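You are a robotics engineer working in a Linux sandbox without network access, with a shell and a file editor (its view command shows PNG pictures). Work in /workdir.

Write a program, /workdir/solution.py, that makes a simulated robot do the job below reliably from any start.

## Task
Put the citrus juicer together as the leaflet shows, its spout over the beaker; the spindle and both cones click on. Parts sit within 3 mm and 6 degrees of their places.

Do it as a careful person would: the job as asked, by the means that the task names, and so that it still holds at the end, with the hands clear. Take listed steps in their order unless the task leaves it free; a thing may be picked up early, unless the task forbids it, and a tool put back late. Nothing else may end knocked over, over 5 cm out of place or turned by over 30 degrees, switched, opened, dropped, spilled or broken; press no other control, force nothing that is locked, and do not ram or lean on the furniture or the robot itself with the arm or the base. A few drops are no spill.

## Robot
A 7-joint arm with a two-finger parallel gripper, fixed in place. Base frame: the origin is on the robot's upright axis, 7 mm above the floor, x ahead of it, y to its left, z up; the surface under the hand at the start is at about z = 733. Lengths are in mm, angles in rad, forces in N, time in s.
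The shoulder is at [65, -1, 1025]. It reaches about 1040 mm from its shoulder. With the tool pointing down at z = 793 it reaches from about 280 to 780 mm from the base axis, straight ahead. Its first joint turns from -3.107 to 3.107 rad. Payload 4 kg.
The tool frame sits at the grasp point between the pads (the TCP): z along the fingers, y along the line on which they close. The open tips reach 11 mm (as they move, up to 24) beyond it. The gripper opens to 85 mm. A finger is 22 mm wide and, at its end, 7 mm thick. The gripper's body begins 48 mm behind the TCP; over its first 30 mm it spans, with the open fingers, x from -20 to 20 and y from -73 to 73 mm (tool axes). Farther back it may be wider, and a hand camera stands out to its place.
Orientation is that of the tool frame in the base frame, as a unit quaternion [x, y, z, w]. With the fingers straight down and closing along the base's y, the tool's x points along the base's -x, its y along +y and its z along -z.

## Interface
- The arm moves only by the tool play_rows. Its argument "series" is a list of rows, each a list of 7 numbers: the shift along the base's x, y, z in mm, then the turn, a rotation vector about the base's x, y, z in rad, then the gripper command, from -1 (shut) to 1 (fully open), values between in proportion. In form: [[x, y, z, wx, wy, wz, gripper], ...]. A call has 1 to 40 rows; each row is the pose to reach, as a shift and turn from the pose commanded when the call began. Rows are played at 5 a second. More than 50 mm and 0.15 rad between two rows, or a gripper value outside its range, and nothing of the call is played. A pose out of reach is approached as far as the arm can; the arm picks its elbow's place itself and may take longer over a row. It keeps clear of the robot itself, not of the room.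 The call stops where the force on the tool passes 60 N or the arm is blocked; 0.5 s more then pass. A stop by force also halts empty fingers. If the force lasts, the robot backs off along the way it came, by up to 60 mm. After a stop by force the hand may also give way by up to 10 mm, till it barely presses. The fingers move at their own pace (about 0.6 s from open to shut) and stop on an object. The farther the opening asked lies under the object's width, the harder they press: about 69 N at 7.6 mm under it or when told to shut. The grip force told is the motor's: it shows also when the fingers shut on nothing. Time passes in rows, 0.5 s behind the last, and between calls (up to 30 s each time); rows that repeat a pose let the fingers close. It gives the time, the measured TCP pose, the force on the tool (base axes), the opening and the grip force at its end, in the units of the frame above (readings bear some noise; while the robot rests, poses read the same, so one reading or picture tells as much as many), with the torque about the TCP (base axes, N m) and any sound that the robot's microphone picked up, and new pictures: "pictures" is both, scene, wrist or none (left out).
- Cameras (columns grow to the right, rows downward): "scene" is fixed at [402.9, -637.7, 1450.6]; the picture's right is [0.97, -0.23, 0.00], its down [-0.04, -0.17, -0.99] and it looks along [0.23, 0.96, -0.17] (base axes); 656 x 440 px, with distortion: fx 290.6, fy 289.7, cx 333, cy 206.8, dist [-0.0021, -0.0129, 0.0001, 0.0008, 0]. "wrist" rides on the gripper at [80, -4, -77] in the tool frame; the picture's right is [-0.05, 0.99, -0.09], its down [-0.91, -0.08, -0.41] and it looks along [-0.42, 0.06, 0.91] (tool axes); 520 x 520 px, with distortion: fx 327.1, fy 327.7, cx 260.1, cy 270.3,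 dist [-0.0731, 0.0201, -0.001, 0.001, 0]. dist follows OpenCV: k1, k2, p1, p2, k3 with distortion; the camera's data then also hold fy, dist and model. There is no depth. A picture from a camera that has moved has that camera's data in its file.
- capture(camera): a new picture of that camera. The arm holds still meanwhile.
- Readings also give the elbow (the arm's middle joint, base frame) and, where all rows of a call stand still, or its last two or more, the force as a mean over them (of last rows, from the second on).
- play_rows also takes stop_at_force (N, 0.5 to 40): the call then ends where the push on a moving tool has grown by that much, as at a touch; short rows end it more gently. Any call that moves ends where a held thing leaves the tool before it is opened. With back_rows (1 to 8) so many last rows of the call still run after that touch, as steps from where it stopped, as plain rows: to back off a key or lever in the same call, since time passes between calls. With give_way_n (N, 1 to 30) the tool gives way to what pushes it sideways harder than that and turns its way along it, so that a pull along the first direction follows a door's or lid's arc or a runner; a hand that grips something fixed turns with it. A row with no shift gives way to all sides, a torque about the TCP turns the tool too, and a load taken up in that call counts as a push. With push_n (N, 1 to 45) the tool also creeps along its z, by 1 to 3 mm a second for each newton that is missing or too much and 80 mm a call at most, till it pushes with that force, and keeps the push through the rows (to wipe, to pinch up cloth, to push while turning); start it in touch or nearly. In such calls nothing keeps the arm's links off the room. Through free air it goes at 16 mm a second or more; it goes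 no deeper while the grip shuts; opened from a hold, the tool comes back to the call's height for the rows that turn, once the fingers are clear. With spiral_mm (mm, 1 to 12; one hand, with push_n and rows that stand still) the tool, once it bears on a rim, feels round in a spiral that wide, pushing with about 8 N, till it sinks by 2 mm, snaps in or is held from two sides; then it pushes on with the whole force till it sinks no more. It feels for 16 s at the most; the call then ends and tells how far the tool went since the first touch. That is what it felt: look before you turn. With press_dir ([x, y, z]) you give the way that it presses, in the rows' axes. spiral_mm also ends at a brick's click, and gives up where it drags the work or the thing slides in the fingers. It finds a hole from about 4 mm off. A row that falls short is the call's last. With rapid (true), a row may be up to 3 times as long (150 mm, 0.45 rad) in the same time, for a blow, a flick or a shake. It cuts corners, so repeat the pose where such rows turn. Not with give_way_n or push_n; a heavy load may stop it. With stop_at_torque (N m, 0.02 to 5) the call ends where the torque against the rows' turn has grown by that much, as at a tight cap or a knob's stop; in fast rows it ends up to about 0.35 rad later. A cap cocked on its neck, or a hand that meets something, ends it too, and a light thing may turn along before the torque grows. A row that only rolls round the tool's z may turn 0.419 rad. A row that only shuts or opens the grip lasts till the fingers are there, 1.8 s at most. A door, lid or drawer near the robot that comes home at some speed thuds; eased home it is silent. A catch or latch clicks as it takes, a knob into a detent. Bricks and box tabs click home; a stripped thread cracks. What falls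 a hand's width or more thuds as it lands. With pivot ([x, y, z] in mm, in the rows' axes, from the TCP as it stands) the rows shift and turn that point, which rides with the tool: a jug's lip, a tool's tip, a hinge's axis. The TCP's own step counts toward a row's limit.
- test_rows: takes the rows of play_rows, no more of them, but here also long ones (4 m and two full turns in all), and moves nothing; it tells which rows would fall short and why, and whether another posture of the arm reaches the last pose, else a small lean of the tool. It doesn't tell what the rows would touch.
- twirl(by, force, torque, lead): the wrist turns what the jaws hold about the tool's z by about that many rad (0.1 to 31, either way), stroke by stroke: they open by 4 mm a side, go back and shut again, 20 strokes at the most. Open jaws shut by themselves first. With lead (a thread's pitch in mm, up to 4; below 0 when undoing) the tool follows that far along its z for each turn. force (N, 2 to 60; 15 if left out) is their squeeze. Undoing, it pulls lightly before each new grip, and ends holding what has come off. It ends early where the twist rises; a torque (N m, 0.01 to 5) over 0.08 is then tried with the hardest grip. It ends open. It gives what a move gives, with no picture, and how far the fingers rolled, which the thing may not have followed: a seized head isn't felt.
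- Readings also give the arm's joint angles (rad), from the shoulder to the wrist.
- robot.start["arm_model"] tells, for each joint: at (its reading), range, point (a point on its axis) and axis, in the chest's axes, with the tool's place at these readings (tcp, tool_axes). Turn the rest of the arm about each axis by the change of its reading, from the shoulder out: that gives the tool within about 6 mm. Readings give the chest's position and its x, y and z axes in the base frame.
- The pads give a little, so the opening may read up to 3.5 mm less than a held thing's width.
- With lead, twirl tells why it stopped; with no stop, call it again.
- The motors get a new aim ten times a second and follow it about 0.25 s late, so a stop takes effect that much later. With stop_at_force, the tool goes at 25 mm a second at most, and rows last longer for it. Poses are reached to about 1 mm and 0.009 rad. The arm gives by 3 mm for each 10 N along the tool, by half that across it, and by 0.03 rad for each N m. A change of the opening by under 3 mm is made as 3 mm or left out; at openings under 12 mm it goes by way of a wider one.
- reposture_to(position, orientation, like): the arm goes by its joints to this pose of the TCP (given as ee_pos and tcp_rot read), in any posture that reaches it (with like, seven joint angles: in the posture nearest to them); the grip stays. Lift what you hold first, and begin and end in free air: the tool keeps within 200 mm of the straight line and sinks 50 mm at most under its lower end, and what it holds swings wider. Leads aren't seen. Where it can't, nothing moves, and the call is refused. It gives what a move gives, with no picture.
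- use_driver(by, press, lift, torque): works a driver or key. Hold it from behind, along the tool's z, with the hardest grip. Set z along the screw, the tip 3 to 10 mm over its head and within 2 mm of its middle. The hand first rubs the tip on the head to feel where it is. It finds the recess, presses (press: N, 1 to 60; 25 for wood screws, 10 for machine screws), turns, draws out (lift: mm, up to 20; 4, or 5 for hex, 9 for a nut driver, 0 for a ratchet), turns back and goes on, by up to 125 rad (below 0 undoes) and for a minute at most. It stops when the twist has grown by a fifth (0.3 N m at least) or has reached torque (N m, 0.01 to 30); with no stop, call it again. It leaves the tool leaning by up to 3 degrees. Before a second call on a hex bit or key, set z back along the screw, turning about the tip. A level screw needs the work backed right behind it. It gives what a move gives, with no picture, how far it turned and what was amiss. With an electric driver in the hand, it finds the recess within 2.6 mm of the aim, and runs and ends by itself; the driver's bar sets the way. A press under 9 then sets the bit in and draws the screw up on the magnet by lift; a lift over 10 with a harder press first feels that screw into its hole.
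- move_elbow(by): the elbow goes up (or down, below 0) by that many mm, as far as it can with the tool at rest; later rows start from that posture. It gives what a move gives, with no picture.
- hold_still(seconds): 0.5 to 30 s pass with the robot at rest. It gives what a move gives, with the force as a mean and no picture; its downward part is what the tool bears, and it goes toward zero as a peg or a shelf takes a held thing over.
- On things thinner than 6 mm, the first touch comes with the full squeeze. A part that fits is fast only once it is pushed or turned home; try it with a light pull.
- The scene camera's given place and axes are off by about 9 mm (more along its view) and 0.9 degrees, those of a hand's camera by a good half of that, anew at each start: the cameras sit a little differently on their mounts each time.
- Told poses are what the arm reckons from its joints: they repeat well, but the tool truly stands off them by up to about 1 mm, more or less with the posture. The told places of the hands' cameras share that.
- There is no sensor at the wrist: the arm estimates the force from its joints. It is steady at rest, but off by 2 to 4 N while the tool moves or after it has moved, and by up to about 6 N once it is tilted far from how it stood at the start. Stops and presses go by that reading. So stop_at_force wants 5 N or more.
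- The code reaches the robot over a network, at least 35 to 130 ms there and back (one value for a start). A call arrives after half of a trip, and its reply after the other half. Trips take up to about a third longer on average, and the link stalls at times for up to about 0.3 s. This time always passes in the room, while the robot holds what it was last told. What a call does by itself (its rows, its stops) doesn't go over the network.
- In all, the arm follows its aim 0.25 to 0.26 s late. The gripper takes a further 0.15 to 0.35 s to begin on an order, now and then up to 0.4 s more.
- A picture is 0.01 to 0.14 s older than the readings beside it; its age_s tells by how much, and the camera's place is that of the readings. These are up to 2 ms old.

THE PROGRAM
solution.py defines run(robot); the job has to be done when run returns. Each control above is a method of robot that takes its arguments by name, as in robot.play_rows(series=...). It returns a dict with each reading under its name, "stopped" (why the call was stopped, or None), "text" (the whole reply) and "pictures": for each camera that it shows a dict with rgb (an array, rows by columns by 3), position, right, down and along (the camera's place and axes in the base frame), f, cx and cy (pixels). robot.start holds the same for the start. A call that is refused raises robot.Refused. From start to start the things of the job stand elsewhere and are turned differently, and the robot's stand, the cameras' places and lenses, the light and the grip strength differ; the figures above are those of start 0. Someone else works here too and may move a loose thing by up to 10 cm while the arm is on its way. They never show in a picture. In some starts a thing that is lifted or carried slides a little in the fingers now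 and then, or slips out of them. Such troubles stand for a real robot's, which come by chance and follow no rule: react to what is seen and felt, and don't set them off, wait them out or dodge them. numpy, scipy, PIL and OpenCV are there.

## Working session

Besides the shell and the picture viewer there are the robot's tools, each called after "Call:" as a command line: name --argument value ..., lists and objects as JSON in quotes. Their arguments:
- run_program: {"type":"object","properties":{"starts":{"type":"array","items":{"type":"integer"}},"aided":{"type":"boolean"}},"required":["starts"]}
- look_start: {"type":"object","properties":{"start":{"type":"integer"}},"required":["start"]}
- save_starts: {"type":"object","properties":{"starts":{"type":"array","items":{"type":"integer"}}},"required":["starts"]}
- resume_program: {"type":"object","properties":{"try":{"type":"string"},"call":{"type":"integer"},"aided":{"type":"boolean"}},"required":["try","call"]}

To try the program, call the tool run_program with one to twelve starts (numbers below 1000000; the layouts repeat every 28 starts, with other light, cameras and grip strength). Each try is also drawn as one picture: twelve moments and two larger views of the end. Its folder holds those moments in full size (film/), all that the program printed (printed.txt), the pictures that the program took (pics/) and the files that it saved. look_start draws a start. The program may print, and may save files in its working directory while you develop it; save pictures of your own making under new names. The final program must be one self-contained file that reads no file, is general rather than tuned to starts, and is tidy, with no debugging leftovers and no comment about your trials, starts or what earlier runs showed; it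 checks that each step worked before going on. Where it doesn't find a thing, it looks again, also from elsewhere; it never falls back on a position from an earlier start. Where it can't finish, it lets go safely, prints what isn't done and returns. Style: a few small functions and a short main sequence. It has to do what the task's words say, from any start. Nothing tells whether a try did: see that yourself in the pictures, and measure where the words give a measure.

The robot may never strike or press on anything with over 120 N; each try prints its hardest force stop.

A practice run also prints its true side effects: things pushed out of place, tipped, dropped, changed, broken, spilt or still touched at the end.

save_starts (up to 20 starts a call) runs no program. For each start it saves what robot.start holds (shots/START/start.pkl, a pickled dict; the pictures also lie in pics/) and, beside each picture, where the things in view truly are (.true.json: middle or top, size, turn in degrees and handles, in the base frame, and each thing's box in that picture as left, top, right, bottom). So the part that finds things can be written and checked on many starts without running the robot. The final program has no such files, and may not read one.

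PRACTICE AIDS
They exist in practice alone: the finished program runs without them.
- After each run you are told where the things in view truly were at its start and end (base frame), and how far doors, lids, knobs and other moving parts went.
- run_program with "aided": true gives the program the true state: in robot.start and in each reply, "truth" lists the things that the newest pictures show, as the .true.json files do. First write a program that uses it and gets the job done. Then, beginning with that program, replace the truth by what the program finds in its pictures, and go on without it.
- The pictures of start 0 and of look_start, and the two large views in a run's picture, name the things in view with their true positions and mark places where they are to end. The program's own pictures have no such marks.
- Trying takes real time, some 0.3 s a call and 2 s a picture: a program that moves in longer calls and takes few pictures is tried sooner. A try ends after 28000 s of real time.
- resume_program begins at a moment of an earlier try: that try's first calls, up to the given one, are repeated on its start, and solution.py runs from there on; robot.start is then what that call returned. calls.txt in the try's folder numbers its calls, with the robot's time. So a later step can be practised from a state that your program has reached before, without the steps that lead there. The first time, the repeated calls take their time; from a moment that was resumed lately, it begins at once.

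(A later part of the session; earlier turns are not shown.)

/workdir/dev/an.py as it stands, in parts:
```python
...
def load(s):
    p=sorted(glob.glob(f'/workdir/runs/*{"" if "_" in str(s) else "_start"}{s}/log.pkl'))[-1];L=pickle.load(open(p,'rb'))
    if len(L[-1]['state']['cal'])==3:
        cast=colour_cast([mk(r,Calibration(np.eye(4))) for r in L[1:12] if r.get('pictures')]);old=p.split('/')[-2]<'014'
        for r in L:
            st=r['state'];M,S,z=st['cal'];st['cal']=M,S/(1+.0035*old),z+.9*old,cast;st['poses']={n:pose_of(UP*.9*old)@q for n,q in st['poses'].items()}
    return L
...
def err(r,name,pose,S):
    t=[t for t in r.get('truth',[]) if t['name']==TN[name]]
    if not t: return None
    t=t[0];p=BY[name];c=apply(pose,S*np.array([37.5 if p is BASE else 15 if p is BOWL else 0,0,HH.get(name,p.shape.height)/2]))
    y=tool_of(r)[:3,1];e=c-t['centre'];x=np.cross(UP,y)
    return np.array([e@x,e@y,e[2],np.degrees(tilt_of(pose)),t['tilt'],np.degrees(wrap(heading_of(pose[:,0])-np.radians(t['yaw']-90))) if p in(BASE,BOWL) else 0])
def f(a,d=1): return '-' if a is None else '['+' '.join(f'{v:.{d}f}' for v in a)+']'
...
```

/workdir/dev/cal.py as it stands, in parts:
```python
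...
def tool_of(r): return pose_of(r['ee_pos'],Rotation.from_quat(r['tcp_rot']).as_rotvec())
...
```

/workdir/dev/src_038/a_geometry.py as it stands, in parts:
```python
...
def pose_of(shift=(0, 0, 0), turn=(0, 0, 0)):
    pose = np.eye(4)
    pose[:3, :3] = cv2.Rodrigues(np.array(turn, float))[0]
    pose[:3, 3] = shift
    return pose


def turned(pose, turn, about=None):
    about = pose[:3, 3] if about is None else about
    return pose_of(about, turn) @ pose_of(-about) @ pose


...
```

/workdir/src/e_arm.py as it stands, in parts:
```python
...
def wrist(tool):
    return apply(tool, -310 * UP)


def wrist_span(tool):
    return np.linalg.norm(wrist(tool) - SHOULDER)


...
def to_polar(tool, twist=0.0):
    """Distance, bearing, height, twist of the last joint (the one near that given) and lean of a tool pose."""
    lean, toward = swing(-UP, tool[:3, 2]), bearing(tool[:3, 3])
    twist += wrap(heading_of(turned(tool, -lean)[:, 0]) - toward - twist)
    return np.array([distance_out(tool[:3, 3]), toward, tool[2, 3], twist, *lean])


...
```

Call:
run_program --starts '[201,203,204,206,207,208]' --aided true

```text
start 201: the program ran to its end; ended at 1393 s after 278 calls; force stops 0; side effects: juicer small on the floor; picture: runs/039_start201/film.png
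truly, at the start (base frame, mm): juicer base middle [515.0, 370.0, 792.0], turned 158.0 degrees; drip dish middle [417.0, 246.0, 739.0], turned -41.0 degrees; juice beaker middle [692.0, 383.0, 766.0], turned -62.0 degrees; seal ring middle [320.0, 288.0, 736.0], turned -101.0 degrees; spouted juice bowl middle [310.0, 530.0, 762.0], turned -72.0 degrees; pulp strainer middle [192.0, 390.0, 744.0], turned -131.0 degrees; pulp paddle middle [691.0, 109.0, 738.0], turned 91.0 degrees; dust cover middle [889.0, 288.0, 776.0], turned -43.0 degrees; drive spindle middle [643.0, 282.0, 779.0], turned -80.0 degrees; small lime cone middle [569.0, 114.0, 753.0], turned -12.0 degrees; large orange cone middle [543.0, 191.0, 760.0], turned -110.0 degrees; feeding flower middle [848.0, -31.0, 747.0], turned -175.0 degrees; spindle block middle [643.0, 282.0, 746.0], turned 8.0 degrees; feeding flower middle [898.0, -27.0, 747.0], turned -175.0 degrees
truly, at the end (base frame, mm): juicer base middle [515.0, 370.0, 792.0], turned 158.0 degrees; drip dish middle [539.0, 430.0, 747.0], turned 147.0 degrees; juice beaker middle [537.0, 430.0, 778.0], turned 144.0 degrees; spouted juice bowl middle [505.0, 349.0, 866.0], turned 160.0 degrees; pulp strainer middle [499.0, 334.0, 887.0], turned -164.0 degrees; pulp paddle middle [500.0, 333.0, 887.0], turned 158.0 degrees; dust cover middle [889.0, 288.0, 776.0], turned -43.0 degrees; drive spindle middle [500.0, 333.0, 879.0], turned -73.0 degrees; large orange cone middle [543.0, 191.0, 760.0], turned -110.0 degrees; juicer leaflet middle [673.0, 610.0, 863.0], turned -29.0 degrees; spindle block middle [643.0, 282.0, 746.0], turned 8.0 degrees
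truly, parts that move: pizza box inner wall turns from 90 (shut) to 0 (open) degrees: 0 at the start, 0 to 0 on the way, 0 at the end; pizza box front wall turns from 90 (shut) to 0 (open) degrees: -0 at the start, -0 to -0 on the way, -0 at the end; pizza box wall top turns from 90 (shut) to 0 (open) degrees: -0 at the start, -0 to -0 on the way, -0 at the end; pizza box right front ear turns from 90 (shut) to 0 (open) degrees: -0 at the start, -0 to -0 on the way, -0 at the end; pizza box left front ear turns from 90 (shut) to 0 (open) degrees: -0 at the start, -0 to -0 on the way, -0 at the end
topple lime cone
Fitting the lime cone: dropped
Fitting the lime cone: the fingers missed the lime cone
Fitting the lime cone: the fingers missed the lime cone
Fitting the lime cone: the lime cone is not where it was
Fitting the lime cone: the hand met something above the lime cone
Fitting the lime cone: the lime cone is not where it was
Fitting the lime cone: the lime cone is not where it was
Fitting the lime cone: the fingers missed the lime cone
Stopped: the lime cone could not be fitted. Not fitted: lime cone, orange cone, dust cover.
calls 279 real 2660 cpu 1081

start 203: the program ran to its end; ended at 786 s after 218 calls; force stops 0; side effects: none; picture: runs/039_start203/film.png
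truly, at the start (base frame, mm): juicer base middle [484.0, 475.0, 792.0], turned -64.0 degrees; drip dish middle [229.0, 473.0, 744.0], turned -69.0 degrees; juice beaker middle [415.0, 165.0, 768.0], turned -84.0 degrees; seal ring middle [285.0, 447.0, 741.0], turned -46.0 degrees; spouted juice bowl middle [732.0, 318.0, 764.0], turned 160.0 degrees; pulp strainer middle [120.0, 589.0, 748.0], turned 3.0 degrees; pulp paddle middle [465.0, 207.0, 743.0], turned -85.0 degrees; dust cover middle [326.0, 689.0, 778.0], turned 26.0 degrees; drive spindle middle [545.0, 375.0, 780.0], turned -163.0 degrees; small lime cone middle [495.0, 106.0, 756.0], turned 82.0 degrees; large orange cone middle [358.0, 339.0, 763.0], turned 1.0 degrees; spindle block middle [545.0, 375.0, 749.0], turned -66.0 degrees
truly, at the end (base frame, mm): juicer base middle [484.0, 475.0, 792.0], turned -64.0 degrees; drip dish middle [432.0, 449.0, 750.0], turned -145.0 degrees; juice beaker middle [432.0, 450.0, 779.0], turned -78.0 degrees; spouted juice bowl middle [504.0, 485.0, 860.0], turned -65.0 degrees; pulp strainer middle [518.0, 491.0, 879.0], turned -52.0 degrees; pulp paddle middle [517.0, 492.0, 879.0], turned -64.0 degrees; dust cover middle [326.0, 689.0, 778.0], turned 26.0 degrees; drive spindle middle [517.0, 491.0, 871.0], turned -177.0 degrees; small lime cone middle [536.0, -7.0, 756.0], turned 130.0 degrees; large orange cone middle [358.0, 339.0, 763.0], turned 1.0 degrees; feeding flower middle [692.0, 45.0, 753.0], turned 84.0 degrees; feeding flower middle [686.0, -6.0, 753.0], turned 84.0 degrees; feeding flower middle [681.0, -57.0, 753.0], turned 84.0 degrees; flower block middle [683.0, -32.0, 742.0], turned -96.0 degrees; feeding flower middle [675.0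, -108.0, 753.0], turned 84.0 degrees; hanging eye nut middle [793.0, 137.0, 757.0], turned 100.0 degrees
truly, parts that move: pizza box left front ear turns from 90 (shut) to 0 (open) degrees: -0 at the start, -0 to -0 on the way, -0 at the end; pizza box inner wall turns from 90 (shut) to 0 (open) degrees: 0 at the start, 0 to 0 on the way, 0 at the end; pizza box wall top turns from 90 (shut) to 0 (open) degrees: -0 at the start, -0 to -0 on the way, -0 at the end; pizza box front wall turns from 90 (shut) to 0 (open) degrees: -0 at the start, -0 to -0 on the way, -0 at the end; pizza box right front ear turns from 90 (shut) to 0 (open) degrees: -0 at the start, -0 to -0 on the way, -0 at the end
topple lime cone
Fitting the lime cone: dropped
Fitting the lime cone: a pose is out of reach
Fitting the lime cone: a pose is out of reach
Fitting the lime cone: a pose is out of reach
Fitting the lime cone: a pose is out of reach
Fitting the lime cone: a pose is out of reach
Fitting the lime cone: a pose is out of reach
Fitting the lime cone: a pose is out of reach
Stopped: the lime cone could not be fitted. Not fitted: lime cone, orange cone, dust cover.
calls 219 real 1482 cpu 380

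start 204: the program ran to its end; ended at 1856 s after 424 calls; force stops 0; side effects: none; picture: runs/039_start204/film.png
truly, at the start (base frame, mm): juicer base middle [421.0, -252.0, 794.0], turned -86.0 degrees; drip dish middle [362.0, -159.0, 741.0], turned 162.0 degrees; juice beaker middle [614.0, -258.0, 767.0], turned -146.0 degrees; seal ring middle [286.0, -254.0, 738.0], turned 146.0 degrees; spouted juice bowl middle [480.0, -91.0, 763.0], turned -9.0 degrees; pulp strainer middle [324.0, 56.0, 747.0], turned 36.0 degrees; pulp paddle middle [527.0, -370.0, 740.0], turned -33.0 degrees; dust cover middle [575.0, -530.0, 778.0], turned 56.0 degrees; drive spindle middle [388.0, -392.0, 780.0], turned -71.0 degrees; small lime cone middle [297.0, -510.0, 755.0], turned 139.0 degrees; large orange cone middle [441.0, -589.0, 762.0], turned 110.0 degrees; spindle block middle [388.0, -392.0, 748.0], turned -123.0 degrees; juicer leaflet middle [773.0, -229.0, 866.0], turned -90.0 degrees
truly, at the end (base frame, mm): juicer base middle [421.0, -252.0, 794.0], turned -86.0 degrees; drip dish middle [358.0, -257.0, 748.0], turned -62.0 degrees; juice beaker middle [359.0, -257.0, 779.0], turned -8.0 degrees; spouted juice bowl middle [445.0, -252.0, 866.0], turned -85.0 degrees; pulp strainer middle [460.0, -250.0, 887.0], turned 66.0 degrees; pulp paddle middle [461.0, -250.0, 887.0], turned -94.0 degrees; dust cover middle [575.0, -530.0, 778.0], turned 56.0 degrees; drive spindle middle [460.0, -250.0, 879.0], turned -57.0 degrees; small lime cone middle [438.0, -216.0, 893.0], turned 148.0 degrees; large orange cone middle [441.0, -589.0, 762.0], turned 110.0 degrees; spindle block middle [398.0, -385.0, 748.0], turned -133.0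 degrees; juicer leaflet middle [782.0, -229.0, 866.0], turned -89.0 degrees
truly, parts that move: pizza box right front ear turns from 90 (shut) to 0 (open) degrees: -0 at the start, -0 to -0 on the way, -0 at the end; pizza box right side turns from 90 (shut) to 0 (open) degrees: 0 at the start, 0 to 0 on the way, 0 at the end; pizza box left back ear turns from 90 (shut) to 0 (open) degrees: 0 at the start, 0 to 0 on the way, 0 at the end; pizza box back wall turns from 90 (shut) to 0 (open) degrees: -0 at the start, -0 to -0 on the way, -0 at the end; pizza box left side turns from 90 (shut) to 0 (open) degrees: 0 at the start, 0 to 0 on the way, 0 at the end; pizza box left lid wing turns from 90 (shut) to 0 (open) degrees: 0 at the start, 0 to 0 on the way, 0 at the end; pizza box inner wall turns from 90 (shut) to 0 (open) degrees: 0 at the start, 0 to 0 on the way, 0 at the end; pizza box wall top turns from 90 (shut) to 0 (open) degrees: -0 at the start, -0 to -0 on the way, -0 at the end
topple juice beaker
Fitting the juice beaker: dropped
Fitting the juice bowl: stopped in row 5: the held thing left the tool; the commanded pose is now the measured one
Fitting the pulp strainer: stopped in row 13: the held thing left the tool; the commanded pose is now the measured one
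Fitting the lime cone: stopped in row 27: the held thing left the tool; the commanded pose is now the measured one
Fitting the lime cone: the lime cone is not in its seat
Fitting the lime cone: the lime cone is not where it was
Fitting the lime cone: the lime cone is not where it was
Fitting the lime cone: the lime cone is not where it was
Fitting the lime cone: the lime cone is not where it was
Fitting the lime cone: the lime cone is not where it was
Fitting the lime cone: the lime cone is not where it was
Stopped: the lime cone could not be fitted. Not fitted: lime cone, orange cone, dust cover.
calls 425 real 4321 cpu 2381

start 206: the program ran to its end; ended at 729 s after 177 calls; force stops 0; side effects: none; picture: runs/039_start206/film.png
truly, at the start (base frame, mm): juicer base middle [499.0, -258.0, 788.0], turned -80.0 degrees; drip dish middle [527.0, -129.0, 738.0], turned 143.0 degrees; juice beaker middle [535.0, -396.0, 763.0], turned -18.0 degrees; seal ring middle [318.0, -188.0, 735.0], turned -123.0 degrees; spouted juice bowl middle [730.0, -550.0, 759.0], turned 62.0 degrees; pulp strainer middle [313.0, -5.0, 743.0], turned -69.0 degrees; pulp paddle middle [493.0, -539.0, 737.0], turned -149.0 degrees; dust cover middle [491.0, -11.0, 773.0], turned 59.0 degrees; drive spindle middle [431.0, -421.0, 775.0], turned 27.0 degrees; small lime cone middle [293.0, -585.0, 751.0], turned -74.0 degrees; large orange cone middle [327.0, -449.0, 758.0], turned -87.0 degrees; juicer leaflet middle [745.0, -163.0, 863.0], turned -90.0 degrees
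truly, at the end (base frame, mm): juicer base middle [499.0, -258.0, 788.0], turned -79.0 degrees; drip dish middle [440.0, -270.0, 745.0], turned -106.0 degrees; juice beaker middle [440.0, -269.0, 774.0], turned 23.0 degrees; spouted juice bowl middle [520.0, -254.0, 858.0], turned -79.0 degrees; pulp strainer middle [313.0, -5.0, 743.0], turned -69.0 degrees; pulp paddle middle [493.0, -539.0, 737.0], turned -149.0 degrees; dust cover middle [491.0, -11.0, 773.0], turned 59.0 degrees; drive spindle middle [536.0, -251.0, 870.0], turned 47.0 degrees; small lime cone middle [293.0, -585.0, 751.0], turned -74.0 degrees; large orange cone middle [327.0, -449.0, 758.0], turned -87.0 degrees; pizza box left front ear middle [242.0, 296.0, 732.0], turned to -0.0 degrees (shut 90.0, open 0.0); pizza box inner wall middle [356.0, 251.0, 732.0], turned to 0.0 degrees (shut 90.0, open 0.0); pizza box wall top middle [354.0, 278.0, 732.0], turned to -0.0 degrees (shut 90.0, open 0.0); pizza box front wall middle [352.0, 305.0, 732.0], turned to -0.0 degrees (shut 90.0, open 0.0)
truly, parts that move: pizza box right front ear turns from 90 (shut) to 0 (open) degrees: -0 at the start, -0 to -0 on the way, -0 at the end; pizza box right side turns from 90 (shut) to 0 (open) degrees: 0 at the start, 0 to 0 on the way, 0 at the end; pizza box back wall turns from 90 (shut) to 0 (open) degrees: -0 at the start, -0 to -0 on the way, -0 at the end; pizza box left back ear turns from 90 (shut) to 0 (open) degrees: 0 at the start, 0 to 0 on the way, 0 at the end; pizza box lid turns from 90 (shut) to 0 (open) degrees: 0 at the start, 0 to 0 on the way, 0 at the end; pizza box left lid wing turns from 90 (shut) to 0 (open) degrees: 0 at the start, 0 to 0 on the way, 0 at the end; pizza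 box inner wall turns from 90 (shut) to 0 (open) degrees: 0 at the start, 0 to 0 on the way, 0 at the end; pizza box wall top turns from 90 (shut) to 0 (open) degrees: -0 at the start, -0 to -0 on the way, -0 at the end
Fitting the pulp strainer: a pose is out of reach
Fitting the pulp strainer: a pose is out of reach
Fitting the pulp strainer: a pose is out of reach
Fitting the pulp strainer: a pose is out of reach
Fitting the pulp strainer: a pose is out of reach
Fitting the pulp strainer: a pose is out of reach
Fitting the pulp strainer: a pose is out of reach
Fitting the pulp strainer: a pose is out of reach
Stopped: the pulp strainer could not be fitted. Not fitted: pulp strainer, pulp paddle, lime cone, orange cone, dust cover.
calls 178 real 1379 cpu 365

start 207: the program ran to its end; ended at 979 s after 219 calls; force stops 0; side effects: none; picture: runs/039_start207/film.png
truly, at the start (base frame, mm): juicer base middle [623.0, 348.0, 794.0], turned -3.0 degrees; drip dish middle [373.0, 426.0, 744.0], turned -113.0 degrees; juice beaker middle [460.0, 124.0, 769.0], turned -149.0 degrees; seal ring middle [453.0, 336.0, 741.0], turned -16.0 degrees; spouted juice bowl middle [767.0, 20.0, 765.0], turned 169.0 degrees; pulp strainer middle [416.0, 627.0, 749.0], turned -132.0 degrees; pulp paddle middle [315.0, 168.0, 743.0], turned 12.0 degrees; dust cover middle [586.0, 671.0, 779.0], turned -13.0 degrees; drive spindle middle [336.0, 309.0, 781.0], turned -131.0 degrees; small lime cone middle [607.0, 173.0, 757.0], turned 162.0 degrees; large orange cone middle [465.0, 223.0, 764.0], turned 168.0 degrees; spindle block middle [336.0, 309.0, 750.0], turned -114.0 degrees
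truly, at the end (base frame, mm): juicer base middle [623.0, 348.0, 794.0], turned -3.0 degrees; drip dish middle [619.0, 288.0, 751.0], turned -157.0 degrees; juice beaker middle [526.0, 81.0, 769.0], turned -129.0 degrees; seal ring middle [453.0, 336.0, 741.0], turned -16.0 degrees; spouted juice bowl middle [767.0, 20.0, 765.0], turned 169.0 degrees; pulp strainer middle [416.0, 627.0, 749.0], turned -132.0 degrees; pulp paddle middle [315.0, 168.0, 743.0], turned 12.0 degrees; dust cover middle [586.0, 671.0, 779.0], turned -13.0 degrees; drive spindle middle [336.0, 309.0, 781.0], turned -131.0 degrees; small lime cone middle [607.0, 173.0, 757.0], turned 162.0 degrees; large orange cone middle [465.0, 223.0, 764.0], turned 168.0 degrees; hanging eye nut middle [589.0, -97.0, 756.0], turned 99.0 degrees; feeding flower middle [325.0, -80.0, 754.0], turned 118.0 degrees; feeding flower middle [350.0, -127.0, 754.0], turned 118.0 degrees; flower block middle [362.0, -151.0, 743.0], turned -62.0 degrees; feeding flower middle [375.0, -175.0, 754.0], turned 118.0 degrees
topple juice beaker
Fitting the juice beaker: dropped
Fitting the juice beaker: a pose is out of reach
Fitting the juice beaker: a pose is out of reach
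Fitting the juice beaker: a pose is out of reach
Fitting the juice beaker: a pose is out of reach
Fitting the juice beaker: a pose is out of reach
Fitting the juice beaker: a pose is out of reach
Fitting the juice beaker: a pose is out of reach
Stopped: the juice beaker could not be fitted. Not fitted: juice beaker, seal ring, drive spindle, juice bowl, pulp strainer, pulp paddle, lime cone, orange cone, dust cover.
calls 220 real 2211 cpu 875

start 208: the program ran to its end; ended at 1111 s after 278 calls; force stops 0; side effects: none; picture: runs/039_start208/film.png
truly, at the start (base frame, mm): juicer base middle [425.0, 454.0, 806.0], turned -11.0 degrees; drip dish middle [426.0, 603.0, 755.0], turned 154.0 degrees; juice beaker middle [259.0, 282.0, 781.0], turned -98.0 degrees; seal ring middle [571.0, 234.0, 752.0], turned -32.0 degrees; spouted juice bowl middle [750.0, 483.0, 776.0], turned 54.0 degrees; pulp strainer middle [107.0, 373.0, 760.0], turned 54.0 degrees; pulp paddle middle [357.0, 270.0, 754.0], turned -86.0 degrees; dust cover middle [208.0, 550.0, 791.0], turned 39.0 degrees; drive spindle middle [574.0, 352.0, 793.0], turned 112.0 degrees; small lime cone middle [532.0, 573.0, 768.0], turned 106.0 degrees; large orange cone middle [692.0, 224.0, 775.0], turned 148.0 degrees; spindle block middle [574.0, 352.0, 761.0], turned -46.0 degrees
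truly, at the end (base frame, mm): juicer base middle [425.0, 454.0, 806.0], turned -11.0 degrees; drip dish middle [413.0, 393.0, 762.0], turned -64.0 degrees; juice beaker middle [413.0, 394.0, 792.0], turned -79.0 degrees; spouted juice bowl middle [429.0, 477.0, 876.0], turned -12.0 degrees; pulp strainer middle [431.0, 492.0, 896.0], turned 24.0 degrees; pulp paddle middle [432.0, 492.0, 896.0], turned -11.0 degrees; dust cover middle [431.0, 492.0, 946.0], turned 7.0 degrees; large orange cone middle [432.0, 491.0, 933.0], turned 177.0 degrees; spindle block middle [574.0, 352.0, 761.0], turned -46.0 degrees; juicer leaflet middle [492.0, 754.0, 880.0], turned -9.0 degrees
truly, parts that move: pizza box right front ear turns from 90 (shut) to 0 (open) degrees: -0 at the start, -0 to -0 on the way, -0 at the end; pizza box inner wall turns from 90 (shut) to 0 (open) degrees: 0 at the start, 0 to 0 on the way, 0 at the end; pizza box wall top turns from 90 (shut) to 0 (open) degrees: -0 at the start, -0 to -0 on the way, -0 at the end; pizza box front wall turns from 90 (shut) to 0 (open) degrees: -0 at the start, -0 to -0 on the way, -0 at the end; pizza box left front ear turns from 90 (shut) to 0 (open) degrees: -0 at the start, -0 to -0 on the way, -0 at the end; pizza box left side turns from 90 (shut) to 0 (open) degrees: 0 at the start, 0 to 0 on the way, 0 at the end
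Fitting the drip dish: stopped in row 3: the held thing left the tool; the commanded pose is now the measured one
topple lime cone
Fitting the lime cone: dropped
The juicer is put together.
calls 279 real 2023 cpu 564
```

```bash
cd /workdir/dev && cat > oor.py <<'E'
from an import *
np.set_printoptions(precision=2,suppress=True,linewidth=200)
for s in sys.argv[1].split(','):
  L=load(s);k=0
  for i,r in enumerate(L):
    if ('out of reach' in r['text'] or 'blocked' in r['text']) and r['call']=='play_rows':
        T=tool_of(r);w=r['kw']['series'][-1];G=pose_of(w[:3])@turned(tool_of(L[i-1]),w[3:6])
        print(s,i,r['where'][1:5],'q',np.array(r['joint angles']),'polar',to_polar(T),'span',round(wrist_span(T)),'wrist',wrist(T))
        print('   prev q',np.array(L[i-1]['joint angles']),to_polar(tool_of(L[i-1])),'goal',to_polar(G),round(wrist_span(G)))
        print('  ',[l[45:] for l in r['text'].splitlines() if 'reach' in l],len(r['kw']['series']))
        k+=1
        if k>1: break
E
python oor.py 206,203,207
```

```text
206 120 ['go', 'look', 'look_down', 'look_round'] q [ 0.29 -0.59  0.13  2.44  0.08  1.17 -0.16] polar [104.9    0.01 978.8    0.03   0.02  -0.11   0.  ] span 271 wrist [ 131.73   -4.69 1286.75]
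   prev q [-0.37 -0.33 -0.36  2.4  -0.26  0.75  0.37] [240.36   0.18 973.3    0.01   0.06  -0.32   0.  ] goal [102.71  -0.05 978.67   0.03   0.01  -0.09   0.  ] 273
   ["n: row 7 (row 7: the arm would meet the robot's body; short by 5.0 mm and 0.035 rad)"] 11
206 129 ['go', 'look', 'look_down', 'look_round'] q [ 0.26 -0.58  0.12  2.44  0.07  1.16 -0.16] polar [105.4    0.   978.2    0.02   0.02  -0.11   0.  ] span 271 wrist [ 133.4    -4.86 1286.28]
   prev q [ 0.34 -0.32  0.12  2.42  0.07  0.71 -0.07] [239.31   0.18 973.9    0.02   0.06  -0.33   0.  ] goal [102.71  -0.05 978.67   0.03   0.01  -0.09   0.  ] 273
   ["n: row 7 (row 7: the arm would meet the robot's body; short by 4.0 mm and 0.035 rad)"] 11
203 188 ['go', 'look', 'look_down', 'look_round'] q [-0.67  2.2  -2.62  1.48  0.94  1.57  3.05] polar [ 475.42    0.18 1006.     -2.62    1.63    0.14   -0.  ] span 543 wrist [ 555.75 -222.33  985.82]
   prev q [-1.    1.44 -1.27  1.49 -0.23  1.2   3.06] [475.54   0.18 992.     2.66   1.53   0.1   -0.  ] goal [ 518.84    0.72 1056.91    0.99    0.9    -0.06    0.  ] 447
   ['n: row 8 (row 8: joint 2, 7 at its end (1 is at the shoulder); short by 0.0 mm and 0.07 rad)'] 40
203 189 ['go', 'withdraw', 'let_go', 'free_hand'] q [-0.67  2.2  -2.62  1.48  0.93  1.56  3.06] polar [ 475.31    0.18 1007.6    -2.61    1.64    0.14   -0.  ] span 543 wrist [ 555.87 -222.3   985.76]
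   prev q [-0.67  2.2  -2.62  1.48  0.94  1.57  3.05] [ 475.42    0.18 1006.     -2.62    1.63    0.14   -0.  ] goal [ 475.42    0.18 1012.08    2.72    1.65    0.35   -0.  ] 575
   ['n: row 1 (row 1: joint 2, 7 at its end (1 is at the shoulder); short by 1.0 mm and 0.122 rad)'] 40
207 69 ['go', 'look', 'line_up', 'line_up'] q [-0.1   1.41 -2.03  1.31 -1.61 -2.05  3.06] polar [537.1    0.39 937.8    0.78  -0.    -0.     0.  ] span 581 wrist [ 557.56  206.82 1247.8 ]
   prev q [-0.32  0.87 -0.81  1.74 -2.36 -0.9   2.49] [467.46   0.17 798.     0.01   0.     0.    -0.  ] goal [594.27   0.41 938.21   0.93  -0.     0.     0.  ] 636
   ['n: row 17 (row 17: joint 6, 7 at its end (1 is at the shoulder); short by 19.0 mm and 0.07 rad)'] 24
207 93 ['go', 'look', 'line_up', 'line_up'] q [-0.15  1.41 -2.03  1.38 -1.64 -2.04  3.06] polar [520.46   0.37 937.2    0.83   0.    -0.01   0.  ] span 564 wrist [ 544.31  188.71 1247.19]
   prev q [-0.26  0.82 -0.69  1.74 -2.45 -0.83  2.55] [467.97   0.17 797.9   -0.    -0.    -0.01   0.  ] goal [602.51   0.4  938.11   1.11   0.01  -0.     0.  ] 641
   ['n: row 17 (row 17: joint 6, 7 at its end (1 is at the shoulder); short by 19.0 mm and 0.105 rad)'] 26
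```

```bash
cd /workdir/dev && python an.py 201,204,208 'ime cone .*(look$|feel_down|set_fing|line_up)' | cut -c1-200 | grep -v "locate_juicer\|click_home" | sed 's/look_round.look_down.look//;s/ime cone //' | grep -v 'find_[a-z_]*/ .* err ' | head -90
```

```text
# 201
173 pick_up/look [568.4 114.0 809.7] [1 1 1] w59.1/0 err [0.6 0.9 0.4 0.0 0.0 0.0]
175 pick_up/feel_down [568.6 112.2 754.1] [1 0 0] w59.1/0
176 pick_up/set_fingers [568.6 112.3 754.5] [1 0 0] w44.0/37
177 line_up [588.7 77.7 1002.7] [3 -0 2] w44.0/37
178 line_up [588.8 77.5 819.9] [4 1 3] w44.0/37
179 line_up/set_fingers [588.8 77.5 819.9] [4 1 3] w74.8/0 heard: thud, thud
188 locate/find_nearby/ [590.6 47.3 984.1] [0 1 1] w85.3/0 chk 0.00/0.00 [0.0 0.0 0.0] [366.0 -318.8 750.7 68.8 103.0 0.0]
191 locate/find_on_juicer/ [501.7 291.9 1025.2] [2 -0 1] w85.3/0 chk 0.00/0.00 [0.0 0.0 0.0] [805.2 -398.2 909.2 0.0 103.0 0.0]
192 locate/sweep/look_down/look [648.1 -82.0 1100.9] [2 2 1] w85.3/0 err [459.6 -597.9 810.6 83.0 103.0 0.0]
193 locate/sweep/look_down/look [633.4 152.5 1100.8] [1 -1 1] w85.3/0 err [661.2 -361.7 810.6 83.0 103.0 0.0]
194 locate/sweep/look_down/look [529.4 362.8 1100.4] [1 -2 0] w85.3/0 err [750.0 -88.0 810.6 83.0 103.0 0.0]
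195 locate/sweep/look_down/look [351.0 515.5 1100.5] [1 0 -0] w85.3/0 err [722.1 222.4 810.6 83.0 103.0 0.0]
196 locate/sweep/look_down/look [127.1 588.4 1100.3] [1 0 0] w85.3/0 err [915.4 401.5 895.4 16.0 103.0 0.0]
199 locate/find_nearby/ [572.3 368.0 989.0] [0 0 0] w85.3/0 chk 0.00/0.40 [0.0 0.0 0.0] [915.3 -431.2 772.1 19.2 103.0 0.0]
202 pick_up/look [541.6 437.8 839.0] [1 0 1] w59.1/0 err [859.2 -527.7 772.1 19.2 103.0 0.0]
204 pick_up/feel_down [548.0 435.7 784.9] [0 1 0] w59.1/0
205 pick_up/set_fingers [548.1 435.8 785.1] [1 1 0] w55.6/36
206 free_hand/let_go/set_fingers [548.0 435.8 785.0] [0 1 0] w72.4/0
213 locate/find_nearby/ [569.5 386.0 984.4] [-0 -1 -0] w85.3/0 chk 0.00/0.47 [0.0 0.0 0.0] [924.2 -413.7 774.5 29.0 103.0 0.0]
216 pick_up/look [535.1 445.0 841.4] [1 0 0] w59.1/0 err [701.3 716.6 774.5 29.0 103.0 0.0]
218 pick_up/feel_down [534.3 447.1 787.8] [0 1 1] w59.1/0
219 pick_up/set_fingers [534.3 447.2 788.3] [0 1 1] w52.1/37
220 free_hand/let_go/set_fingers [534.3 447.2 788.3] [0 1 1] w68.0/0
227 locate/find_nearby/ [563.9 390.4 983.4] [1 0 0] w84.8/0 chk 0.00/0.51 [0.0 0.0 0.0] [933.2 -400.7 753.8 34.8 103.0 0.0]
230 pick_up/look [542.4 440.4 820.4] [2 -0 -1] w58.9/0 err [1013.0 71.7 753.8 34.8 103.0 0.0]
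237 locate/find_nearby/ [565.7 382.2 984.0] [1 0 0] w84.8/0 chk 0.00/0.45 [0.0 0.0 0.0] [928.6 -407.1 767.6 24.4 103.0 0.0]
240 pick_up/look [539.4 441.7 838.0] [0 1 0] w58.9/0 err [1001.4 -89.0 767.6 24.4 103.0 0.0]
242 pick_up/feel_down [544.7 446.4 826.4] [0 1 1] w59.1/1 stopped in row 7: touch
249 locate/find_nearby/ [567.5 391.2 984.0] [1 -0 -0] w84.8/0 chk 0.00/0.52 [0.0 0.0 0.0] [925.7 -407.4 772.2 35.4 103.0 0.0]
252 pick_up/look [530.0 444.3 839.8] [0 0 1] w58.9/0 err [472.1 949.6 772.2 35.4 103.0 0.0]
259 locate/find_nearby/ [565.5 387.2 984.2] [1 0 0] w84.8/0 chk 0.00/0.49 [0.0 0.0 0.0] [929.9 -402.8 761.3 28.7 103.0 0.0]
262 pick_up/look [536.9 442.3 827.3] [-0 0 -0] w58.9/0 err [881.0 509.6 761.3 28.7 103.0 0.0]
269 locate/find_nearby/ [564.6 385.2 983.9] [2 0 -0] w84.8/0 chk 0.00/0.45 [0.0 0.0 0.0] [925.6 -412.9 770.4 32.1 103.0 0.0]
272 pick_up/look [533.1 445.0 837.4] [2 0 0] w58.9/0 err [751.8 711.4 770.4 32.1 103.0 0.0]
274 pick_up/feel_down [531.4 449.2 783.3] [0 0 0] w58.9/0
275 pick_up/set_fingers [531.3 449.2 783.6] [0 0 0] w52.1/37
276 free_hand/let_go/set_fingers [531.3 449.2 783.6] [0 1 0] w68.9/0
# 204
303 pick_up/look [297.1 -510.9 811.2] [1 -2 3] w58.5/0 err [0.1 -0.1 -0.9 0.0 0.0 0.0]
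305 pick_up/feel_down [297.4 -510.4 755.8] [1 -2 2] w58.5/0
306 pick_up/set_fingers [297.4 -510.5 755.8] [2 -2 2] w43.2/37
307 line_up [279.3 -476.6 1002.6] [2 -2 4] w0.0/22 heard: thud stopped in row 27: the held thing left the tool; the commanded pose is now the measured one
308 free_hand/let_go/set_fingers [279.4 -476.6 1002.4] [3 -2 4] w16.1/0
316 locate/find_nearby/ [205.1 -498.4 1079.7] [2 -0 1] w85.3/0 chk 0.41/0.53 [0.0 0.0 0.0] [0.7 0.3 -0.5 80.5 103.0 0.0]
319 pick_up/look [318.5 -345.5 808.3] [-2 -2 3] w58.5/0 err [2.6 -0.5 -0.5 80.5 103.0 0.0]
321 pick_up/feel_down [320.7 -346.1 758.1] [1 -1 3] w58.5/0
322 pick_up/set_fingers [320.7 -346.1 758.4] [0 -1 3] w43.7/37
323 line_up/line_up/look [441.0 -173.5 978.2] [4 -4 3] w43.7/36 held [0.6 1.4 2.4 0.3 24.0 0.0] 0.11 guide [2.0 -0.8 -0.8 0.0 0.0 0.0]
324 line_up/line_up [459.7 -244.3 970.5] [2 0 2] w43.7/37
325 line_up/line_up [459.5 -243.7 952.4] [2 -0 6] w43.7/37
327 lower_into_seat/feel_down [459.6 -244.6 951.9] [1 -2 3] w43.7/37 stopped in row 6: touch
328 lower_into_seat/feel_down [460.4 -244.9 951.6] [1 -1 2] w43.7/37 stopped in row 6: touch
329 lower_into_seat/look [459.6 -244.5 952.0] [2 -2 3] w43.7/36 held [0.6 1.8 2.1 0.2 23.0 0.0] 0.11 guide [2.0 -0.8 -0.8 0.0 0.0 0.0]
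331 lower_into_seat/feel_down [460.4 -244.7 951.8] [3 -2 3] w43.7/37 stopped in row 6: touch
332 lower_into_seat/feel_down [460.9 -244.9 951.5] [1 -2 3] w43.7/37 stopped in row 6: touch
333 lower_into_seat/look [460.4 -244.3 951.8] [2 -2 3] w43.7/36 held [0.6 0.9 2.8 0.1 23.0 0.0] 0.11 guide [2.0 -0.8 -0.8 0.0 0.0 0.0]
335 lower_into_seat/feel_down [458.8 -243.9 952.3] [2 -2 2] w43.7/37 stopped in row 5: touch
336 lower_into_seat/feel_down [459.4 -244.3 952.1] [3 -2 3] w43.7/37 stopped in row 6: touch
337 lower_into_seat/look [458.8 -243.6 952.3] [4 -3 4] w43.7/37 held [0.9 1.7 -1.7 0.2 23.0 0.0] 0.09 guide [2.0 -0.8 -0.8 0.0 0.0 0.0]
339 lower_into_seat/feel_down [461.1 -244.4 951.8] [4 -1 3] w43.7/37 stopped in row 7: touch
340 lower_into_seat/feel_down [460.9 -244.1 951.9] [4 -0 4] w43.7/36 stopped in row 6: touch
341 lower_into_seat/look [460.8 -244.1 951.9] [4 -0 4] w43.7/37 held [1.4 1.6 -13.0 0.2 23.0 0.0] 0.13 guide [2.0 -0.8 -0.8 0.0 0.0 0.0]
343 lower_into_seat/feel_down [458.1 -244.6 952.5] [2 -0 2] w43.7/37 stopped in row 6: touch
344 lower_into_seat/feel_down [458.2 -244.9 952.3] [2 -2 3] w43.7/37 stopped in row 5: touch
345 lower_into_seat/look [457.6 -244.3 952.6] [3 -3 4] w43.7/37 err [1.1 2.3 -25.5 0.6 23.0 0.0]
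346 let_go/set_fingers [457.6 -244.3 952.6] [3 -2 3] w60.3/0
350 check_seated/find_on_juicer/ [418.8 -270.9 1025.3] [0 -0 1] w85.3/0 chk 0.00/0.00 [0.0 0.0 0.0] [40.2 14.5 24.1 0.0 109.0 0.0]
357 locate/find_on_juicer/ [418.7 -270.4 1024.4] [-0 -2 0] w85.3/0 chk 0.00/0.00 [0.0 0.0 0.0] [39.0 14.1 24.1 0.0 109.0 0.0]
360 locate/find_nearby/ [416.4 -291.3 1006.2] [2 -2 0] w85.3/0 chk 0.00/0.63 [0.0 0.0 0.0] [0.3 -0.1 1.1 108.9 109.0 0.0]
363 pick_up/look [440.5 -211.3 957.3] [3 -3 6] w58.5/0 err [0.1 0.3 1.1 108.9 109.0 0.0]
370 locate/find_nearby/ [384.9 -273.1 985.1] [1 -0 -1] w85.3/0 chk 0.00/0.58 [0.0 0.0 0.0] [0.0 -0.2 0.6 109.3 109.0 0.0]
373 pick_up/look [440.8 -211.1 956.8] [3 -2 5] w58.5/0 err [0.2 0.1 0.6 109.3 109.0 0.0]
380 locate/find_nearby/ [384.8 -273.6 984.1] [0 -1 1] w85.3/0 chk 0.00/0.61 [0.0 0.0 0.0] [-0.0 0.0 0.9 109.1 109.0 0.0]
383 pick_up/look [440.6 -210.9 956.5] [3 0 5] w58.5/0 err [-0.0 0.0 0.9 109.1 109.0 0.0]
390 locate/find_nearby/ [384.8 -273.1 983.9] [0 -2 1] w85.3/0 chk 0.00/0.62 [0.0 0.0 0.0] [0.2 -0.1 0.9 109.1 109.0 0.0]
393 pick_up/look [440.4 -211.0 956.9] [3 -2 5] w58.5/0 err [0.1 0.2 0.9 109.1 109.0 0.0]
405 pick_up/look [440.9 -211.0 956.8] [3 -1 5] w58.5/0 err [0.1 0.4 0.7 109.3 109.0 0.0]
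421 pick_up/look [441.0 -210.5 956.9] [3 -1 6] w58.5/0 err [0.1 0.3 0.8 109.4 109.0 0.0]
# 208
179 pick_up/look [535.7 566.5 826.3] [1 -3 1] w57.1/0 err [0.1 0.5 0.4 0.0 0.0 0.0]
181 pick_up/feel_down [536.4 566.1 772.2] [-0 -3 1] w57.1/0
182 pick_up/set_fingers [536.5 566.0 772.6] [-0 -3 1] w42.3/75
183 line_up [570.6 586.4 837.1] [3 -2 2] w42.3/75
184 line_up/set_fingers [570.6 586.3 837.1] [3 -2 2] w73.1/0
193 locate/find_nearby/ [607.5 557.1 991.7] [1 -2 0] w85.1/0 chk 0.00/0.65 [0.0 0.0 0.0] [0.0 -0.4 -0.2 103.3 103.0 0.0]
196 turn_if_needed/pick_up/look [611.8 579.8 827.7] [2 1 1] w57.1/0 err [0.0 -0.1 -0.2 103.3 103.0 0.0]
198 turn_if_needed/pick_up/feel_down [611.3 579.8 775.2] [1 -1 1] w57.1/0
199 turn_if_needed/pick_up/set_fingers [611.3 579.8 775.4] [1 -1 0] w42.3/75
200 turn_if_needed/free_hand/look [107.8 368.9 984.0] [0 1 -1] w42.3/74 held [-0.3 1.0 -0.6 103.2 103.0 0.0] 0.00 guide [-0.3 1.5 -0.5 0.0 0.0 0.0]
```

```bash
cd /workdir/dev && python an.py 201,204 'ime cone .*(pick_up|line_up)' 6 260
```

```text
(no output)
```

View /workdir/dev/m.png

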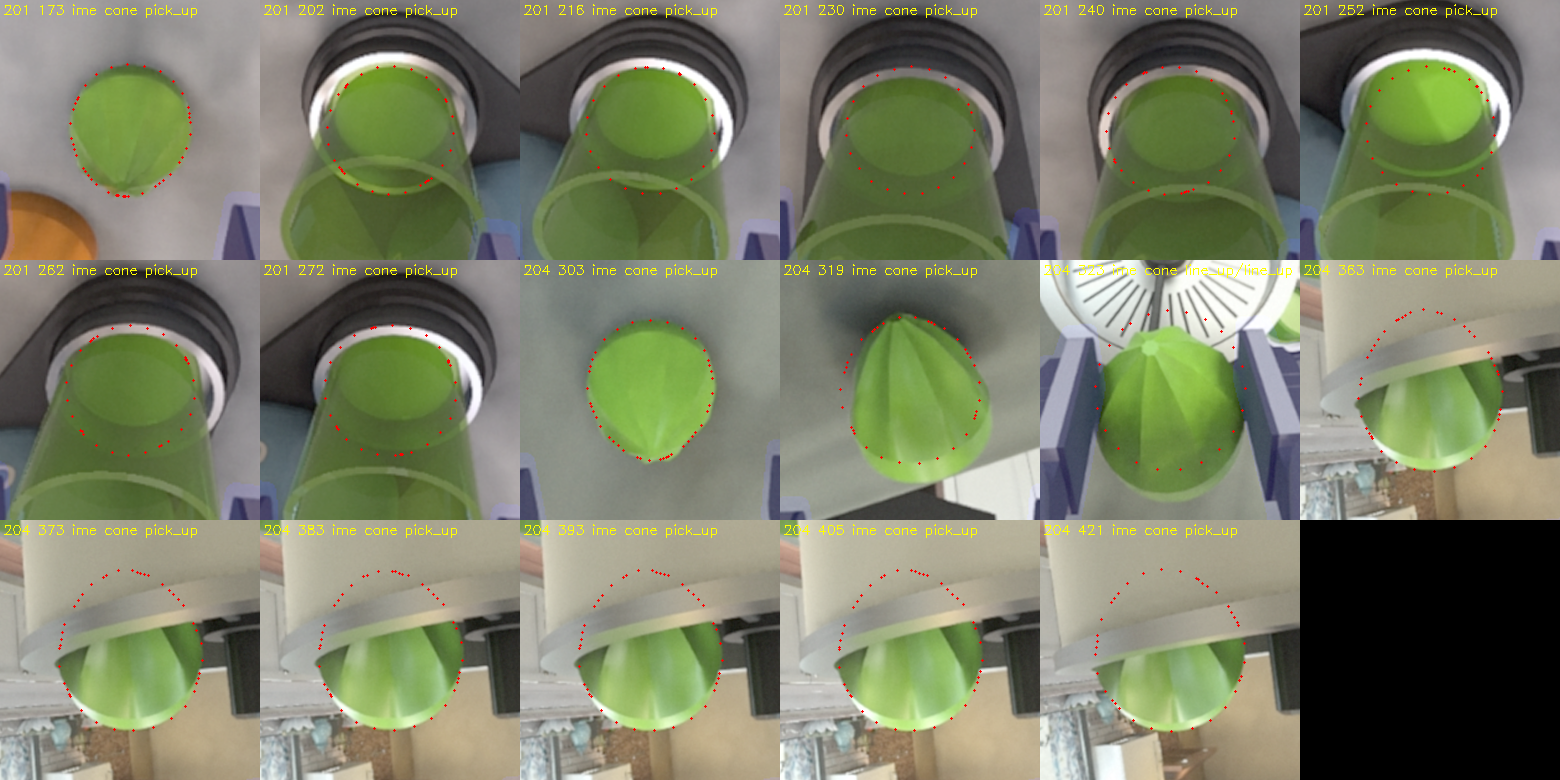

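```bash
cd /workdir/dev && cat > t_e.py <<'E'
from an import *
from collections import defaultdict,Counter
H=defaultdict(list);F=[];O=[];N=0
for p in sorted(glob.glob('/workdir/runs/0[123]*/log.pkl')):
    n=p.split('/')[-2]
    if not '014'<=n or '034'<=n<'038': continue
    try: L=load(n)
    except Exception as e: continue
    N+=1
    for i,r in enumerate(L):
        st=r['state'];S=st['cal'][1]
        if st.get('held_score') and n>'027': H[r['part']].append((round(float(st['held_score']),2),n[1:3]+n[9:]+'@'+str(i)))
        if 'left the tool' in r['text'] and r['part']:
            t=next((t for q in L[i+2:] if q.get('pictures') for t in q['truth'] if t['name']==TN[r['part']]),None)
            O.append((r['part'][-6:] if 'cone' not in r['part'] else r['part'][:4],t and t['tilt']))
        if st.get('checked') and 'find_nearby' in r['where'] and n>'027':
            t=[t for t in r['truth'] if t['name']==TN[r['part']]]
            R=[q for q in L[:i+1] if q.get('pictures')][-3:]
            if t: F.append((n,i,R,L[i-1]['state'],t[0]))
print(N,Counter(O))
for k,v in H.items(): print(k,len(v),np.median([a for a,_ in v]),sorted(v)[:6 if k!='lime cone' else 11])
pickle.dump(F,open('fallen.pkl','wb'))
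for n,i,R,prev,t in F:
    if t['tilt']>20: c=R[-1]['state']['checked'];print(n,i,t['name'],round(c[1],2),f(err(R[-1],R[-1]['part'],c[2],prev['cal'][1])))
E
python t_e.py
```

```text
87 Counter({('p dish', 0): 5, ('e bowl', 0): 4, ('l ring', 0): 3, ('rainer', 0): 3, ('l ring', None): 2, ('l ring', 180): 2, ('paddle', 0): 2, (' cover', 0): 2, ('l ring', 175): 1, ('l ring', 151): 1, ('l ring', 139): 1, ('pindle', 0): 1, ('pindle', 90): 1, ('oran', 117): 1, ('oran', 118): 1, ('beaker', 0): 1, ('lime', 103): 1})
drip dish 58 0.61 [(0.42, '27161@25'), (0.44, '27157@26'), (0.44, '30173@26'), (0.45, '27160@35'), (0.48, '27158@24'), (0.52, '27159@26')]
juice beaker 60 0.62 [(0.25, '39204@100'), (0.26, '33186@46'), (0.4, '27158@41'), (0.41, '27162@42'), (0.45, '27159@44'), (0.46, '27157@43')]
seal ring 162 0.55 [(0.1, '27159@61'), (0.11, '27157@73'), (0.11, '27162@59'), (0.16, '27162@65'), (0.17, '27162@62'), (0.2, '27164@59')]
drive spindle 51 0.69 [(0.22, '31178@117'), (0.32, '27159@99'), (0.32, '27165@83'), (0.36, '27164@78'), (0.42, '27158@91'), (0.47, '27162@138')]
juice bowl 127 0.45 [(0.26, '27157@129'), (0.26, '27164@106'), (0.28, '27158@164'), (0.29, '33190@137'), (0.3, '27158@117'), (0.3, '33190@141')]
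pulp strainer 56 0.455 [(0.27, '27159@199'), (0.29, '27165@126'), (0.31, '27157@145'), (0.34, '31185@135'), (0.36, '32193@155'), (0.36, '38211@145')]
pulp paddle 49 0.39 [(0.26, '27160@196'), (0.26, '33194@209'), (0.29, '27160@200'), (0.3, '30173@150'), (0.3, '32197@152'), (0.31, '32193@174')]
lime cone 63 0.45 [(0.09, '39204@337'), (0.1, '38200@198'), (0.11, '39204@323'), (0.11, '39204@329'), (0.11, '39204@333'), (0.13, '39204@341'), (0.18, '39204@345'), (0.37, '27162@232'), (0.38, '27157@179'), (0.38, '30173@167'), (0.38, '38205@189')]
orange cone 37 0.43 [(0.2, '31188@251'), (0.3, '31188@246'), (0.35, '38190@294'), (0.36, '30173@192'), (0.37, '30177@185'), (0.39, '39208@241')]
dust cover 45 0.53 [(0.31, '27159@349'), (0.33, '27165@211'), (0.37, '27159@327'), (0.41, '39208@268'), (0.44, '38211@246'), (0.46, '27164@225')]
031_start178 102 drive spindle 0.78 [0.2 -0.4 1.2 89.1 90.0 0.0]
031_start178 112 drive spindle 0.81 [-0.0 -1.0 1.5 89.0 90.0 0.0]
031_start184 98 drive spindle 0.36 [251.2 193.9 735.0 88.6 90.0 0.0]
031_start184 110 drive spindle 0.42 [-159.6 -259.3 752.8 120.1 90.0 0.0]
031_start184 119 drive spindle 0.47 [5.6 -133.4 737.9 89.2 90.0 0.0]
031_start184 129 drive spindle 0.43 [-121.3 -276.6 751.8 127.6 90.0 0.0]
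031_start184 142 drive spindle 0.48 [18.0 -138.7 736.9 91.0 90.0 0.0]
031_start184 156 drive spindle 0.44 [-114.7 -285.4 752.8 128.2 90.0 0.0]Traceback (most recent call last):
  File "/workdir/dev/t_e.py", line 24, in <module>
    if t['tilt']>20: c=R[-1]['state']['checked'];print(n,i,t['name'],round(c[1],2),f(err(R[-1],R[-1]['part'],c[2],prev['cal'][1])))
                                                                           ~^^^
TypeError: 'NoneType' object is not subscriptable
```

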